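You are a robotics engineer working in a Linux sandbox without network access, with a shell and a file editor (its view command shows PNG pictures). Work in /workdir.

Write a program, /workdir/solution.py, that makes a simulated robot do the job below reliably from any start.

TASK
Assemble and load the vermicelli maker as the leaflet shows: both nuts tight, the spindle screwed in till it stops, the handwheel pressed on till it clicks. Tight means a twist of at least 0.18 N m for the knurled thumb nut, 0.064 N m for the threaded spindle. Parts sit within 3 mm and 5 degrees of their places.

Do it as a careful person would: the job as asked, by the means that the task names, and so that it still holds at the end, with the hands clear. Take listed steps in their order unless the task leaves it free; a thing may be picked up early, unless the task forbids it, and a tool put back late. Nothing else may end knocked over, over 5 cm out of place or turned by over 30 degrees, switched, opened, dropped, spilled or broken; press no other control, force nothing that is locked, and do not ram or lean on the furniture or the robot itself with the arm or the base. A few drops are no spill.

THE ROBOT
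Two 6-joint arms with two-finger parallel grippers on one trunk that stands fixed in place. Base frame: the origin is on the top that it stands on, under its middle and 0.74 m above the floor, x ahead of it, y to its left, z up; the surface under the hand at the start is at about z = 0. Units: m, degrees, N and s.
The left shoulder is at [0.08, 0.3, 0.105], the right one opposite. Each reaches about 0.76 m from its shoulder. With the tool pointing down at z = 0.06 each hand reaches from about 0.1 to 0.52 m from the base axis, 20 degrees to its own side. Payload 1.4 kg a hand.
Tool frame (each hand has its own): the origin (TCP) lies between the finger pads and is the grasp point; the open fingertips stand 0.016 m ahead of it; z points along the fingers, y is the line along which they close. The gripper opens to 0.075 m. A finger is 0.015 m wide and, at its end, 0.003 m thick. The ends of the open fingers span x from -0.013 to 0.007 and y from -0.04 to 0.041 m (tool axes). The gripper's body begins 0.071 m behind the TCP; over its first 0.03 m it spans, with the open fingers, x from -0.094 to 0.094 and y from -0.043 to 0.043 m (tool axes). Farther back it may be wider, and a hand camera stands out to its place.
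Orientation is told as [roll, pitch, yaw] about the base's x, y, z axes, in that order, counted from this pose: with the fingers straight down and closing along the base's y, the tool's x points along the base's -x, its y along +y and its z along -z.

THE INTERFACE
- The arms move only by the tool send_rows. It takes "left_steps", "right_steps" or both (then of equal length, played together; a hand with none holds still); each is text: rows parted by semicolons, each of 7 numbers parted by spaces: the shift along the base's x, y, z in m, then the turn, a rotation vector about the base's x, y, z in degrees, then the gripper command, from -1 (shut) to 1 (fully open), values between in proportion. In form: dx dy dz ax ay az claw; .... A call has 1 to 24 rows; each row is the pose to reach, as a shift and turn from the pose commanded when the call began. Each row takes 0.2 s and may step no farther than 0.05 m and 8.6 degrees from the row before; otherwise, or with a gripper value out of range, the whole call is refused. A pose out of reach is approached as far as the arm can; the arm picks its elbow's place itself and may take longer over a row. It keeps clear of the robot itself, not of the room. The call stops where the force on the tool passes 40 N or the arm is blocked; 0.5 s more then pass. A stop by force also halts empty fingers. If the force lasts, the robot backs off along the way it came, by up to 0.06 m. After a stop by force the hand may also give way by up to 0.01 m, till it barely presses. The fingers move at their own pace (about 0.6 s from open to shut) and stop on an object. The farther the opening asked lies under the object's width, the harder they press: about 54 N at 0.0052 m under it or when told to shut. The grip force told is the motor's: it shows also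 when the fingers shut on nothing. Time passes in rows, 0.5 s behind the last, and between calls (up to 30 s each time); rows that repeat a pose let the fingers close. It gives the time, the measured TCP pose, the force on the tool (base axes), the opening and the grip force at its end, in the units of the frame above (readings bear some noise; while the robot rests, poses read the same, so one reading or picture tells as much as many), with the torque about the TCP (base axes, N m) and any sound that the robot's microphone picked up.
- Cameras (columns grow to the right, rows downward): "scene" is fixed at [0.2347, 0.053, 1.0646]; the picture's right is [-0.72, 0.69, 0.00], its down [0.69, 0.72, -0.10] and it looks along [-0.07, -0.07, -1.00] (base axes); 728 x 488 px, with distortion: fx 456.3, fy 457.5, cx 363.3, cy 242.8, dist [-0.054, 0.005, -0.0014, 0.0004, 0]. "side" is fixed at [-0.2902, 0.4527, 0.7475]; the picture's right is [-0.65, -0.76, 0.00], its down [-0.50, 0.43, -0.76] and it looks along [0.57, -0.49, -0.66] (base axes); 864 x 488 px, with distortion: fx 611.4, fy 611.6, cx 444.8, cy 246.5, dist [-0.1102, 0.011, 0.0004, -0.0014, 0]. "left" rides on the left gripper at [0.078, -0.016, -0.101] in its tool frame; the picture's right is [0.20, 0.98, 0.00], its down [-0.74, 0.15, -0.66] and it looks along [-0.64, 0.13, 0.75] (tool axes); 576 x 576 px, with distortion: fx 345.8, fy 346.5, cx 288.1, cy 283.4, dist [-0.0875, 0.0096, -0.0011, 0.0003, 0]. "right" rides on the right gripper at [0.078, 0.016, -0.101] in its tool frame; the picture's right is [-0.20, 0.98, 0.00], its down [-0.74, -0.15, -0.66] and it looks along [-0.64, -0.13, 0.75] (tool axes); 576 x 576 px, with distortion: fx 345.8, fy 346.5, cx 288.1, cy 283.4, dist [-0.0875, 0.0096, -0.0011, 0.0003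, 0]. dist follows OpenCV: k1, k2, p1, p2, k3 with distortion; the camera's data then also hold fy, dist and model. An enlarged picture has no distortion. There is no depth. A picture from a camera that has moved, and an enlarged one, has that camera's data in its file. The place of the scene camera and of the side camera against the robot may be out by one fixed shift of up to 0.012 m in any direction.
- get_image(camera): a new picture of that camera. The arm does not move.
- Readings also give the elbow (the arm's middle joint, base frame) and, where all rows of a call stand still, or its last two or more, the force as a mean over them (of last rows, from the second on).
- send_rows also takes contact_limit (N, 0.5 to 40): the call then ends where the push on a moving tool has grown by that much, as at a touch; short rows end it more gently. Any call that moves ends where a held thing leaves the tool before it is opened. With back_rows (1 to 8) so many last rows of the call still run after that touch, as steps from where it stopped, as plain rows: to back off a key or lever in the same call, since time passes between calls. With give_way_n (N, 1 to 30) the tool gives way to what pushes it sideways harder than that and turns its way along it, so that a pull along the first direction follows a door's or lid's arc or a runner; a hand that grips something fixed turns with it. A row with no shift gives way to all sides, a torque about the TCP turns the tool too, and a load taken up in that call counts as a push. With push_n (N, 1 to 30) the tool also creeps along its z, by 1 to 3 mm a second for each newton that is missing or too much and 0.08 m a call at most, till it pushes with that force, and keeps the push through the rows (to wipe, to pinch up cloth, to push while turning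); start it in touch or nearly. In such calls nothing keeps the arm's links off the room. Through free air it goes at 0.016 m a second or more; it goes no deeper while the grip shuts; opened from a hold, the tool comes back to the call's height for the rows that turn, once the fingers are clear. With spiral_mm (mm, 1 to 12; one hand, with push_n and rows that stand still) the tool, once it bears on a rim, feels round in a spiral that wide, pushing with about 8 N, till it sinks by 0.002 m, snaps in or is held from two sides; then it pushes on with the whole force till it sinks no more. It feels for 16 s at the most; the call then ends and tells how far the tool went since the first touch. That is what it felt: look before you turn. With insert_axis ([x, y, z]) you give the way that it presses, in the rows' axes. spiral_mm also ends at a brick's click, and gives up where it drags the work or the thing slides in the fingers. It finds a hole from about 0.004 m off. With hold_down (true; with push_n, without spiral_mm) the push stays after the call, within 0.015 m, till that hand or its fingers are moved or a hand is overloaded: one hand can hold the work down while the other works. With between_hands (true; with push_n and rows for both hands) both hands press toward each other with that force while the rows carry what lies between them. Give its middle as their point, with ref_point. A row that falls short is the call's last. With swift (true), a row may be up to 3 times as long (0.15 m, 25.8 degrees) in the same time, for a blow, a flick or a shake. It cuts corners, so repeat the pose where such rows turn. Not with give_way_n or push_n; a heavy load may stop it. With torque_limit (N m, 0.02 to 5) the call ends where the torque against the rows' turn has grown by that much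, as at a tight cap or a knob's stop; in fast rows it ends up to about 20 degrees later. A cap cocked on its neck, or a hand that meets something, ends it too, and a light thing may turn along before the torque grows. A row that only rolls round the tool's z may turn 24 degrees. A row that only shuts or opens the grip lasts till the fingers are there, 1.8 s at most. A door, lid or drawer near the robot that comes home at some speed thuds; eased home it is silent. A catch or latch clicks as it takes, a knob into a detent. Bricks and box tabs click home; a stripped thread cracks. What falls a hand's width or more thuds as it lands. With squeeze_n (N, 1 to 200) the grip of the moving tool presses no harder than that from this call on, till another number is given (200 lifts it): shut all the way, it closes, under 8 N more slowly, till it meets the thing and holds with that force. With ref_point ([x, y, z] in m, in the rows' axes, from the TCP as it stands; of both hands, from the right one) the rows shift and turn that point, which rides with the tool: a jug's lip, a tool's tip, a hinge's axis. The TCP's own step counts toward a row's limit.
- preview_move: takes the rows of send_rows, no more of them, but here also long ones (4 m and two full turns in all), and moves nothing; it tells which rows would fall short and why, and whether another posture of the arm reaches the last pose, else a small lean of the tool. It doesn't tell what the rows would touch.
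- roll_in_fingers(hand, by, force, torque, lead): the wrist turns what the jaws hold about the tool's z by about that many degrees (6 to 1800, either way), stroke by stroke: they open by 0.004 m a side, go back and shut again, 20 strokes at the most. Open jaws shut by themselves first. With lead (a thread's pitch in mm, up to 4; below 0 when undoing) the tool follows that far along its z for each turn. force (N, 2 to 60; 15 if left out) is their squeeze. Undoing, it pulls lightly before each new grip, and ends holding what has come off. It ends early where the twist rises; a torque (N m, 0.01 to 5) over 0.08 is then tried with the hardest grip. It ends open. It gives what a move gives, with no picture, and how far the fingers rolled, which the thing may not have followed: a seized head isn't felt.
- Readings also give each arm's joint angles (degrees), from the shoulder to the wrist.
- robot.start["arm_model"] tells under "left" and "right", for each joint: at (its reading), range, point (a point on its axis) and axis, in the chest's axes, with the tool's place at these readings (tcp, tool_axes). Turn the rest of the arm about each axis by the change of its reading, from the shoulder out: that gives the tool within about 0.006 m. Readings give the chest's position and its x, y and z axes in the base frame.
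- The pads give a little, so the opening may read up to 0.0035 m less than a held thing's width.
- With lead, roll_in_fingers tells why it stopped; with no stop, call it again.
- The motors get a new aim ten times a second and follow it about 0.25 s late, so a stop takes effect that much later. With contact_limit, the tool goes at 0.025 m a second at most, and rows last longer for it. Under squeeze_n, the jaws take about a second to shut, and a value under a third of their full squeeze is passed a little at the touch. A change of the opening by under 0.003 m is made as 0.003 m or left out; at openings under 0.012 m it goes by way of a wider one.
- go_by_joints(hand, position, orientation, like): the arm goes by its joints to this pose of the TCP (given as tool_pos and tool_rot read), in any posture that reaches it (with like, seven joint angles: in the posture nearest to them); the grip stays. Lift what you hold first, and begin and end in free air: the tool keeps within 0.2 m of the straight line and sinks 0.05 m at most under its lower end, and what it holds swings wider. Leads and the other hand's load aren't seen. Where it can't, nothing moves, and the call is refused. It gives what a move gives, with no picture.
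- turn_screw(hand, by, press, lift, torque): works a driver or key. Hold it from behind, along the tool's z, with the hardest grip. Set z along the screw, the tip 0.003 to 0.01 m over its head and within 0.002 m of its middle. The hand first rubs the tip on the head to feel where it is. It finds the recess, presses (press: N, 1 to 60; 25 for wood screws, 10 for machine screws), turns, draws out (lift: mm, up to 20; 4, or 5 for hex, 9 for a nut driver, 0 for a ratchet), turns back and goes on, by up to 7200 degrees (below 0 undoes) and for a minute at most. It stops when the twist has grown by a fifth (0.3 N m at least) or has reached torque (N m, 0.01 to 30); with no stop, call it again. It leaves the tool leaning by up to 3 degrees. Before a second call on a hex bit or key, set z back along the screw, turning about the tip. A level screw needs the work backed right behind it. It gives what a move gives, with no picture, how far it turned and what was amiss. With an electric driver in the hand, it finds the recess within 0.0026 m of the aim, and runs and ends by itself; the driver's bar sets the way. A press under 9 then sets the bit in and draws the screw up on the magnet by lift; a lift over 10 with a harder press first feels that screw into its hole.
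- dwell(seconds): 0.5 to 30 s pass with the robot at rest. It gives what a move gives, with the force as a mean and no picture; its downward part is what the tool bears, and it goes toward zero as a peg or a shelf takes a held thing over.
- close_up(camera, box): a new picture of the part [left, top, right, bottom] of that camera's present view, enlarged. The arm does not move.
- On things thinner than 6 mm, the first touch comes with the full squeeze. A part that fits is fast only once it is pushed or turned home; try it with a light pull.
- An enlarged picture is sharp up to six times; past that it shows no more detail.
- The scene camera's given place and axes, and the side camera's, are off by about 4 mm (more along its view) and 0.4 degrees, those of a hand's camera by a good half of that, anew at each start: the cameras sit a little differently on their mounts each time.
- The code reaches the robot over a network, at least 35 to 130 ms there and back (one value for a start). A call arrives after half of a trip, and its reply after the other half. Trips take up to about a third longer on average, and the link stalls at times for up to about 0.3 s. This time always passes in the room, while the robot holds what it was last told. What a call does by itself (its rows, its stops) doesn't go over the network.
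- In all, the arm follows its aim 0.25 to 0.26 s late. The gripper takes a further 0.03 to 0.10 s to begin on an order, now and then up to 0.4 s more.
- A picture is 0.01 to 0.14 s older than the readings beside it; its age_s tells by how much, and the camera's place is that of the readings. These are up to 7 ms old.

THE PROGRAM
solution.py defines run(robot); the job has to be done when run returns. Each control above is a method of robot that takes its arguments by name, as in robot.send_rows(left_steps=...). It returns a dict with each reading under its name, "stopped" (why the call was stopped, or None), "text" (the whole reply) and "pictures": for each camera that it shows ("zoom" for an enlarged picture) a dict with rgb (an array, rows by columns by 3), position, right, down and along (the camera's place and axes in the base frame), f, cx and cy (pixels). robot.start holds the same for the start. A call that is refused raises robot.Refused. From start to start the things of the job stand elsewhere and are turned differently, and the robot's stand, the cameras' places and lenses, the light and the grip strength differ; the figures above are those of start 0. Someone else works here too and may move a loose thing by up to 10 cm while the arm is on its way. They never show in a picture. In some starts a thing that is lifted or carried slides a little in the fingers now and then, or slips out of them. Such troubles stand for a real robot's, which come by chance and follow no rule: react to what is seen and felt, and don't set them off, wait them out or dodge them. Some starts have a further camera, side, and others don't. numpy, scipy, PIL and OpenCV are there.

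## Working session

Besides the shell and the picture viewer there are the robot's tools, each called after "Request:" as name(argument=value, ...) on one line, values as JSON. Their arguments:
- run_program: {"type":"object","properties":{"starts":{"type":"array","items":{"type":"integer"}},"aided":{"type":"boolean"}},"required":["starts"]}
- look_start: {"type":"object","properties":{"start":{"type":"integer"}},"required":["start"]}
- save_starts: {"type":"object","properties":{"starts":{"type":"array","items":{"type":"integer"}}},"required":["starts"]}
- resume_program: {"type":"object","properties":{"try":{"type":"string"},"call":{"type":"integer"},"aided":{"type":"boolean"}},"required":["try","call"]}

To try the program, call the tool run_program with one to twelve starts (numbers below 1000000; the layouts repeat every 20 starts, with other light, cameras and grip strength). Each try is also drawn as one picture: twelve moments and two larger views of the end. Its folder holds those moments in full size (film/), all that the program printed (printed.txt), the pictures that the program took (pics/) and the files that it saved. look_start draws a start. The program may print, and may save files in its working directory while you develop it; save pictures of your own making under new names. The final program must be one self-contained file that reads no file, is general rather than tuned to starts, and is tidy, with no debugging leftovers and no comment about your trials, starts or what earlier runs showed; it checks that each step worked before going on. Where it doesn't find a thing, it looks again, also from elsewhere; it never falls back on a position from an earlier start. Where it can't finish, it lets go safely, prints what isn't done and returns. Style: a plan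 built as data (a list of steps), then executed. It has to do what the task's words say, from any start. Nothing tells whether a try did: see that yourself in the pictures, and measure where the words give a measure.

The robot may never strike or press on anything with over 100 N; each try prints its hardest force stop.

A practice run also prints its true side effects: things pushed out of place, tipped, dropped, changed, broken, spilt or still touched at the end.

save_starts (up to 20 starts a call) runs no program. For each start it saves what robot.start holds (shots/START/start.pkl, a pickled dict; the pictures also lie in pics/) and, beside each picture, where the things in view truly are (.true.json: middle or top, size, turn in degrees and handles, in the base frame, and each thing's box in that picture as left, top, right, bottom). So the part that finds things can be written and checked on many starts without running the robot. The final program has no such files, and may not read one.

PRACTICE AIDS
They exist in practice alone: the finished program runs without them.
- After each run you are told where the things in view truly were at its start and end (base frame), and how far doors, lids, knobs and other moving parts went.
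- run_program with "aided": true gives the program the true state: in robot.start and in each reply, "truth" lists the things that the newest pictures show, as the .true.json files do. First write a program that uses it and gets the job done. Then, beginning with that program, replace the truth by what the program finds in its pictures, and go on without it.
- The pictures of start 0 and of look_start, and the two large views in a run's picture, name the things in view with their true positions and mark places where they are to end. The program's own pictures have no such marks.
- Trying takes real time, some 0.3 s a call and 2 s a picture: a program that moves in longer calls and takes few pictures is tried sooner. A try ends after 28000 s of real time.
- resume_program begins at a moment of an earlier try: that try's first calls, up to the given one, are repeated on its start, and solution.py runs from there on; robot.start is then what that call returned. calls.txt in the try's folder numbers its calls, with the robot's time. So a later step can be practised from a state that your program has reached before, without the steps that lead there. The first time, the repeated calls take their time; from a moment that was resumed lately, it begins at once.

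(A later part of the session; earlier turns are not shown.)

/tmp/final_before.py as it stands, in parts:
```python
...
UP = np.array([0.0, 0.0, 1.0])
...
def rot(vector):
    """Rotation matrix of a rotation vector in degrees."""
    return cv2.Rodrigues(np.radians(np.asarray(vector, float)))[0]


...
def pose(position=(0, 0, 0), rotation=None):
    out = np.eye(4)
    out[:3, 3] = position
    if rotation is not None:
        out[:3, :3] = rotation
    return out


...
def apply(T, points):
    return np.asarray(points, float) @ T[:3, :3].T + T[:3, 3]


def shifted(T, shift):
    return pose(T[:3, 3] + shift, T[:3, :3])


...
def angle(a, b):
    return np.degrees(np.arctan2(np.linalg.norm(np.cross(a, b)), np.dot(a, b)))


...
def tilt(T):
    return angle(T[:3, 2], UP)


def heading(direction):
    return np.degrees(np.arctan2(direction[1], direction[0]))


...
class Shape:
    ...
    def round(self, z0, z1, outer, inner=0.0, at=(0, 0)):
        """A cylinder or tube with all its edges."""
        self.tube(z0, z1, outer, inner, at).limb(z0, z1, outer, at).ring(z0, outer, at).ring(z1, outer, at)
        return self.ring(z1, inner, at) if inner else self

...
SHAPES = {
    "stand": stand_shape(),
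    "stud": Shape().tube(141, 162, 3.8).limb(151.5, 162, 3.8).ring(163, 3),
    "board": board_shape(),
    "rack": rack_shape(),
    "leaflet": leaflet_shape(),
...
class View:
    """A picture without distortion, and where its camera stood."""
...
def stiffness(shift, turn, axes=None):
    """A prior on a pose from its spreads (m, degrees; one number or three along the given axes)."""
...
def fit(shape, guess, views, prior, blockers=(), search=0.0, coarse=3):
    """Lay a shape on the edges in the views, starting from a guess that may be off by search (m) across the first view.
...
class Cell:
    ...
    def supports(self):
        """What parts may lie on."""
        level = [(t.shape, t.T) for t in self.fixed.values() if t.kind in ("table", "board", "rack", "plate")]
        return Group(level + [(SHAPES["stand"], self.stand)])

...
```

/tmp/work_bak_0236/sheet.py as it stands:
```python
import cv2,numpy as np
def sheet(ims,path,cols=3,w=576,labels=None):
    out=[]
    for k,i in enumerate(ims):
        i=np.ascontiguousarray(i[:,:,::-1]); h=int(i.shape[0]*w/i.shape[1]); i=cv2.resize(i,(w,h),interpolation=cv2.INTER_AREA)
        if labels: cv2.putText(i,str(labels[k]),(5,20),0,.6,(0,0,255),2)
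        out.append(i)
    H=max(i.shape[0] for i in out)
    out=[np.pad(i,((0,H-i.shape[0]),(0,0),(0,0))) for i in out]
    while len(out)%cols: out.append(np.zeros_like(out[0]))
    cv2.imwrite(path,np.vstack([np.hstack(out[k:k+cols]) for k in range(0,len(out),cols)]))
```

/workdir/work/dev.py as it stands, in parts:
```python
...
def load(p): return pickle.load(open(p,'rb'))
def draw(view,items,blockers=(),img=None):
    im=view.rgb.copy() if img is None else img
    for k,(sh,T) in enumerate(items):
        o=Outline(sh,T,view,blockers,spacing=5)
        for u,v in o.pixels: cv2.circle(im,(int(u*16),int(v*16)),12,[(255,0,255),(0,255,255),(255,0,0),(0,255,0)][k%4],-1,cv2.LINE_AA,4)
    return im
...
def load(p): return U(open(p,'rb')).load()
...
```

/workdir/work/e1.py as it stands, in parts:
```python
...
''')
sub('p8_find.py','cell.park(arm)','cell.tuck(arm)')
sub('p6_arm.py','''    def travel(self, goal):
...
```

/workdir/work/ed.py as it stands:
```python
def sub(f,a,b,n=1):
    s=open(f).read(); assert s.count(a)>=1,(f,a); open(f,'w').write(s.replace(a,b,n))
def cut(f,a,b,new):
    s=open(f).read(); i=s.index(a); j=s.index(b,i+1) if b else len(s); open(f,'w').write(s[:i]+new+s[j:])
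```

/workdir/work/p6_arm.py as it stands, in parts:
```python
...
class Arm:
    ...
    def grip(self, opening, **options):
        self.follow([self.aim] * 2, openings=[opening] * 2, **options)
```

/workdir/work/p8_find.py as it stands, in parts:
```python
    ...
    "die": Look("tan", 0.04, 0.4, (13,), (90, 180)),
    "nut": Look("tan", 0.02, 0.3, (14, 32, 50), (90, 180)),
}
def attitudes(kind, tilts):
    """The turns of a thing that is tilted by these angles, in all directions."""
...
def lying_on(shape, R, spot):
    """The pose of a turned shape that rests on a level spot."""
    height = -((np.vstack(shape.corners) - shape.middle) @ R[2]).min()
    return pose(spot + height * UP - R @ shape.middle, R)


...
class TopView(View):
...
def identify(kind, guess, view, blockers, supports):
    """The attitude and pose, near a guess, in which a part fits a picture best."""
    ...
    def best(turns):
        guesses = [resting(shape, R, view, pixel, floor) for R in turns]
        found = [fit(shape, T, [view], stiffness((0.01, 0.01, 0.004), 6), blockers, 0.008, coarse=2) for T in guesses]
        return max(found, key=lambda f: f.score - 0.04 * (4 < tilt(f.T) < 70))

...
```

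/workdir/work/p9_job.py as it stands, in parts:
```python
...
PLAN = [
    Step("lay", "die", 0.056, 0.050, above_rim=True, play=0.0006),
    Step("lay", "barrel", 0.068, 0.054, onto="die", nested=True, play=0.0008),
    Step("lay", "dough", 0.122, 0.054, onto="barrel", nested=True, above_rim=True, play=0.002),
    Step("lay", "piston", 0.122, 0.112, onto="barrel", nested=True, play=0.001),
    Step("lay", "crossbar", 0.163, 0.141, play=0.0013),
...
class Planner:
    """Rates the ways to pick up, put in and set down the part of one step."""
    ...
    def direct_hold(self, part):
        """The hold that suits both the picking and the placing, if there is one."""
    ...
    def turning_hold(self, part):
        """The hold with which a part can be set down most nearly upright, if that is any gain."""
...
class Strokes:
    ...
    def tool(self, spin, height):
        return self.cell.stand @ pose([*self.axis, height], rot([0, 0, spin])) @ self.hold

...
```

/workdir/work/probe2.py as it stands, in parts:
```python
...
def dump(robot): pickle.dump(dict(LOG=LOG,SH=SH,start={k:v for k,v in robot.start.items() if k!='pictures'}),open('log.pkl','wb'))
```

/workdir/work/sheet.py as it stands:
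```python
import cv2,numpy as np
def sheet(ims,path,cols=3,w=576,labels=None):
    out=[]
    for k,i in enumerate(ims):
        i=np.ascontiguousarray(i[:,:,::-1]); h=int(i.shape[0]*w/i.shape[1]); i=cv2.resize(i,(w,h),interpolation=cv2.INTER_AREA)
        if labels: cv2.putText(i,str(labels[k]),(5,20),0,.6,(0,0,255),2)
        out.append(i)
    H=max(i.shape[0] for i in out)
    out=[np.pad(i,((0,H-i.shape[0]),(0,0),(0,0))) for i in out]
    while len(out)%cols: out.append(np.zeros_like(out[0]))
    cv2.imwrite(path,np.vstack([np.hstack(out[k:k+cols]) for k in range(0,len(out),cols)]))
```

View /workdir/work/a.png

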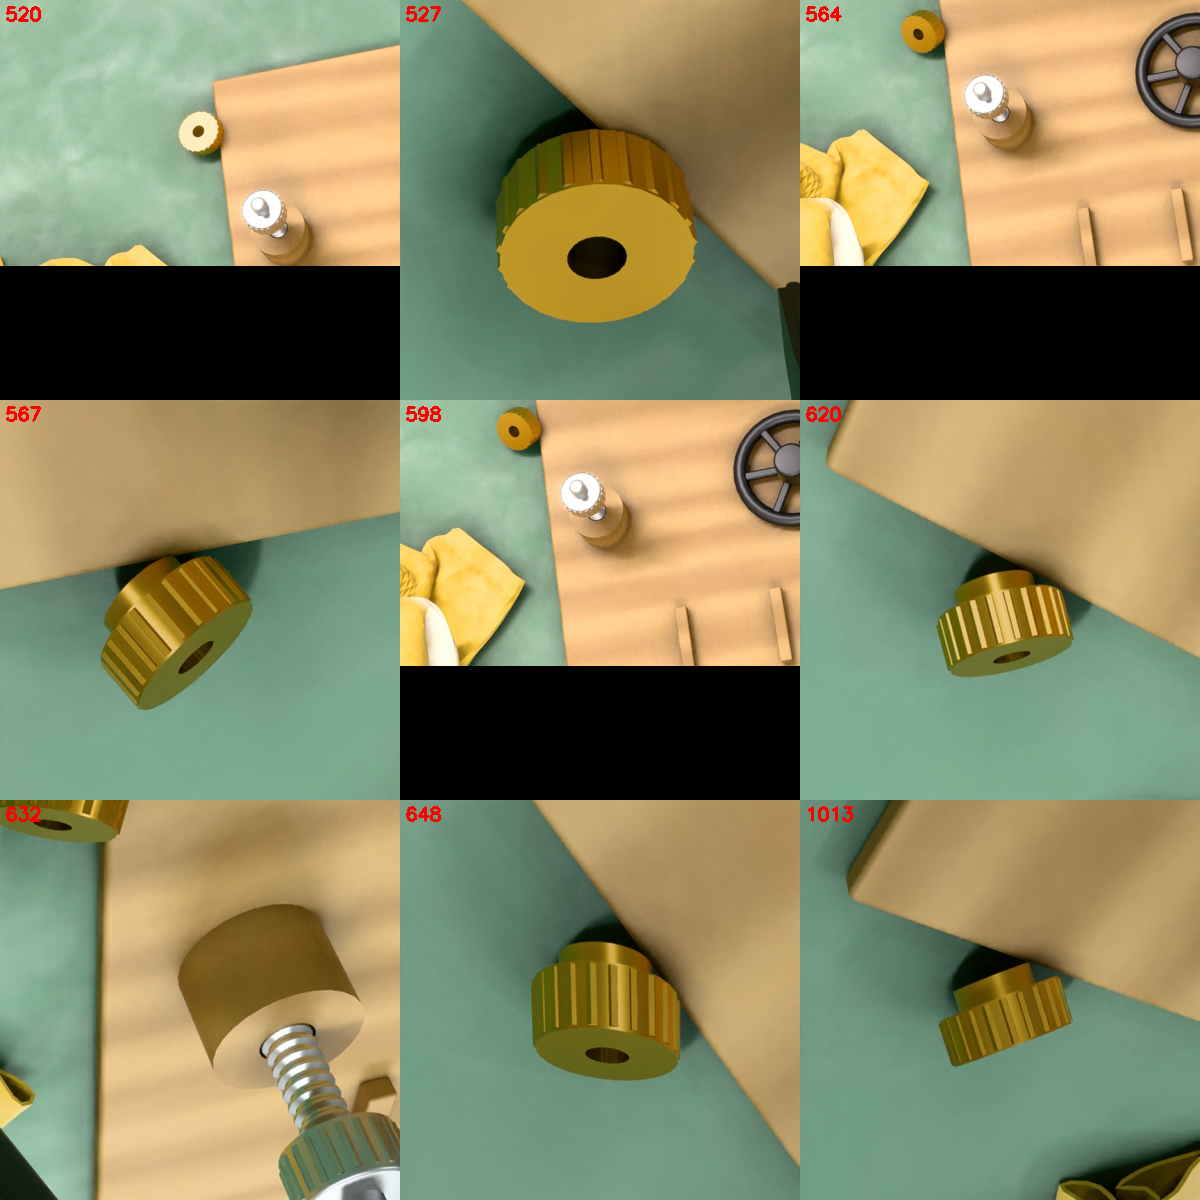

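```bash
cd /workdir/work; cat > t_162b.py <<'E'
from dev import *
import time
DBG=dict()
class U2(U):
    def persistent_load(s,p): return None
survey=U2(open('/workdir/runs/029_start142/before_7.pkl','rb')).load()['survey']; cell=survey.cell
print(list(cell.loose), list(cell.mounted), list(cell.fixed))
def pic(n):
    j=glob.glob(f'/workdir/runs/030_start162/pics/{n:03d}_*.json')[0]; p=json.load(open(j)); p['rgb']=cv2.imread(j[:-4]+'png')[:,:,::-1]; return View(p)
sh=SHAPES['nut']; ims=[]; best={}
N=np.array([0.292,-0.448,0.012])
if __name__=='__main__':
  for n in (564,567,598,620,648,1013,1019,1046):
    v=pic(n)
    # move the camera so that the true middle is on the nut's blob
    fs=[fit(sh,lying_on(sh,R,N*(1,1,0)),[v],stiffness((.01,.01,.004),10),(),0.03,coarse=3) for R in attitudes('nut',[45])]
    f=max(fs,key=lambda f:f.score); f=fit(sh,f.T,[v],stiffness((.01,.01,.004),10),(),coarse=2)
    v.T=shifted(v.T,N-apply(f.T,sh.middle)); T=shifted(f.T,N-apply(f.T,sh.middle)); best[n]=T
    g=identify('nut',pose(N*(1,1,0)),v,(),cell.supports())
    print(n,'45:',round(f.score,2),round(tilt(T)),round(heading(T[:3,2])),' identify:',round(g.score,2),round(tilt(g.T)),round(heading(g.T[:3,2])))
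    ims.append(draw(v,[(sh,T),(sh,g.T)]))
  sheet(ims,'a.png',4,330); pickle.dump(best,open('/tmp/best162.pkl','wb'))
E
python3 t_162b.py
```

```text
['0 handwheel', '0 spindle', '0 nut'] ['die', 'barrel', 'dough', 'piston', 'crossbar', 'right nut'] ['table', 'mast', 'left plate', 'right plate', '0 rack', '1 board', 'leaflet', 'wall', '8 cloth']
564 45: 0.93 45 -41  identify: 0.58 3 37
567 45: 0.84 45 -36  identify: 0.34 49 -87
598 45: 0.93 45 -41  identify: 0.57 3 46
620 45: 0.84 44 -36  identify: 0.33 92 -50
648 45: 0.82 44 -36  identify: 0.41 86 -129
1013 45: 0.76 45 -36  identify: 0.3 5 2
1019 45: 0.84 44 -36  identify: 0.32 92 -51
1046 45: 0.82 44 -36  identify: 0.37 86 -130
```

```bash
cd /workdir/work; python3 - <<'E'
from ed import sub
sub('p8_find.py','(14, 32, 50), (90, 180))','(14, 32, 50), (45, 90, 180))')
E
python3 t_162b.py; cat > t_162c.py <<'E'
from t_162b import *
import dev
dev.DBG={}; dev.log=lambda *a: None
best=pickle.load(open('/tmp/best162.pkl','rb')); part=cell.loose['0 nut']
pl=Planner(cell,PLAN[7])
def plan(T):
    part.T=T; t=time.time(); d=pl.direct_hold(part); h=d or pl.turning_hold(part)
    return ('none' if h is None else f"{'direct' if d else 'turning'} {h.arm.side} pads {h.grip.pads} lean {angle(h.tool[:3,2],-UP):.0f} worth {h.worth*1e3:.1f} toolz {np.round((h.T@h.tool)[:3,2],2)} y_z {(h.T@h.tool)[2,1]:.2f}")+f' {time.time()-t:.0f}s'
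if __name__=='__main__':
    print(plan(best[567]))
    for at in ((0.292,-0.455,0),(0.40,-0.2,0.008),(0.23,-0.25,0)):
        for yaw in range(0,360,45):
            print(at,yaw,plan(lying_on(sh,rot([0,0,yaw])@rot([0,45,0]),np.array(at))),flush=True)
E
timeout 560 python3 t_162c.py
```

```text
['0 handwheel', '0 spindle', '0 nut'] ['die', 'barrel', 'dough', 'piston', 'crossbar', 'right nut'] ['table', 'mast', 'left plate', 'right plate', '0 rack', '1 board', 'leaflet', 'wall', '8 cloth']
564 45: 0.93 45 -41  identify: 0.93 46 -40
567 45: 0.84 45 -36  identify: 0.84 45 -36
598 45: 0.93 45 -41  identify: 0.92 45 -40
620 45: 0.84 44 -36  identify: 0.84 44 -36
648 45: 0.82 44 -36  identify: 0.82 44 -36
1013 45: 0.76 45 -36  identify: 0.76 45 -36
1019 45: 0.84 44 -36  identify: 0.83 44 -36
1046 45: 0.82 44 -36  identify: 0.82 44 -36
['0 handwheel', '0 spindle', '0 nut'] ['die', 'barrel', 'dough', 'piston', 'crossbar', 'right nut'] ['table', 'mast', 'left plate', 'right plate', '0 rack', '1 board', 'leaflet', 'wall', '8 cloth']
direct right pads 0.0125 lean 30 worth 7.3 toolz [-0.18  0.18 -0.97] y_z 0.05 1s
(0.292, -0.455, 0) 0 direct right pads 0.0125 lean 70 worth 7.4 toolz [ 0.4   0.24 -0.88] y_z 0.18 8s
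(0.292, -0.455, 0) 45 direct right pads 0.0125 lean 70 worth 6.8 toolz [ 0.11  0.45 -0.88] y_z 0.18 14s
(0.292, -0.455, 0) 90 direct right pads 0.0125 lean 20 worth 9.3 toolz [-0.   -0.42 -0.91] y_z 0.00 2s
(0.292, -0.455, 0) 135 direct right pads 0.0125 lean 50 worth 10.1 toolz [ 0.09  0.19 -0.98] y_z 0.18 4s
(0.292, -0.455, 0) 180 direct right pads 0.0125 lean 50 worth 9.5 toolz [-0.07  0.2  -0.98] y_z 0.18 8s
(0.292, -0.455, 0) 225 direct right pads 0.0125 lean 30 worth 7.9 toolz [ 0.1   0.28 -0.95] y_z -0.18 2s
(0.292, -0.455, 0) 270 direct right pads 0.0125 lean 30 worth 14.6 toolz [ 0.    0.26 -0.97] y_z 0.00 1s
(0.292, -0.455, 0) 315 direct right pads 0.0125 lean 30 worth 8.8 toolz [-0.1   0.28 -0.95] y_z 0.18 0s
(0.4, -0.2, 0.008) 0 direct right pads 0.0125 lean 40 worth 10.2 toolz [-0.1   0.17 -0.98] y_z 0.18 5s
(0.4, -0.2, 0.008) 45 direct right pads 0.0125 lean 50 worth 17.4 toolz [ 0.19 -0.09 -0.98] y_z -0.18 6s
(0.4, -0.2, 0.008) 90 direct right pads 0.0125 lean 25 worth 14.9 toolz [ 0.11 -0.35 -0.93] y_z -0.18 1s
(0.4, -0.2, 0.008) 135 direct right pads 0.0125 lean 50 worth 15.1 toolz [-0.06  0.06 -1.  ] y_z -0.00 8s
(0.4, -0.2, 0.008) 180 none 19s
(0.4, -0.2, 0.008) 225 direct right pads 0.0125 lean 50 worth 15.4 toolz [ 0.09 -0.19 -0.98] y_z -0.18 7s
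(0.4, -0.2, 0.008) 270 direct right pads 0.0125 lean 30 worth 13.7 toolz [ 0.    0.26 -0.97] y_z 0.00 2s
(0.4, -0.2, 0.008) 315 direct right pads 0.0125 lean 30 worth 13.5 toolz [-0.18  0.18 -0.97] y_z 0.00 1s
(0.23, -0.25, 0) 0 direct right pads 0.0125 lean 30 worth 10.5 toolz [-0.26  0.   -0.97] y_z 0.00 1s
(0.23, -0.25, 0) 45 direct right pads 0.0125 lean 50 worth 7.3 toolz [ 0.06  0.06 -1.  ] y_z 0.00 4s
(0.23, -0.25, 0) 90 direct right pads 0.0125 lean 30 worth 8.2 toolz [ 0.13 -0.27 -0.95] y_z -0.18 1s
(0.23, -0.25, 0) 135 direct right pads 0.0125 lean 70 worth 8.2 toolz [-0.11  0.45 -0.88] y_z 0.18 11s
(0.23, -0.25, 0) 180 direct right pads 0.0125 lean 60 worth 12.8 toolz [-0.26 -0.   -0.97] y_z -0.00 7s
(0.23, -0.25, 0) 225 direct right pads 0.0125 lean 30 worth 7.6 toolz [ 0.28  0.1  -0.95] y_z -0.18 7s
(0.23, -0.25, 0) 270 direct right pads 0.0125 lean 15 worth 7.2 toolz [ 0.07  0.51 -0.86] y_z 0.18 1s
(0.23, -0.25, 0) 315 direct right pads 0.0125 lean 30 worth 8.9 toolz [-0.1   0.28 -0.95] y_z 0.18 2s
```

```bash
cd /workdir; ls; ls work; cmp solution.py work/solution_030.txt && echo same; wc -l solution.py; cat work/final.sh
```

```text
__pycache__
pics
runs
shots
solution.py
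start0
work
a.png
all.txt
b.png
build.sh
c.png
cal.pkl
d.png
dbg.py
dev.py
e.png
e1.py
e2.py
ed.py
final.sh
kin.py
m0.png
m12.png
m16.png
m4.png
m8.png
m_a.py
m_all.py
m_b.py
m_c.py
m_d.py
m_dough.py
m_drop.py
m_nut.py
m_sp.py
m_sv.py
main1.py
mock.py
mont.py
old_p8_stub.txt
old_p9.txt
p0_head.txt
p1_geom.py
p2_shape.py
p3_parts.py
p4_view.py
p5_chain.py
p6_arm.py
p7_cell.py
p8_find.py
p9_job.py
probe2.py
probe_lib.py
sheet.py
solution_030.txt
sv.py
t_162.py
t_162b.py
t_162c.py
t_arms.py
t_cal.py
t_clear.py
t_col.py
t_d2.py
t_det.py
t_dough.py
t_drop.py
t_err.py
t_f.py
t_g3.py
t_g4.py
t_grip.py
t_grip2.py
t_leaf.py
t_load.py
t_nut.py
t_parts.py
t_plan.py
t_route.py
t_sc.py
t_seat.py
t_see.py
t_self.py
t_self2.py
t_self3.py
t_self4.py
t_self5.py
t_self6.py
t_self7.py
t_slack.py
t_stand.py
t_stud.py
t_top.py
t_tuck.py
t_x.py
z1.png
z2.png
same
2432 solution.py
#!/bin/bash
# final.sh: tidy build without the development lines
cd /workdir/work
cat p0_head.txt p[0-9]_*.py | grep -v '#dbg$' > ${1:-../solution.py}
python3 -m py_compile ${1:-../solution.py} && echo built
grep -nE '\b(log|keep|save|mm|dd)\(|DBG' ${1:-../solution.py}
```

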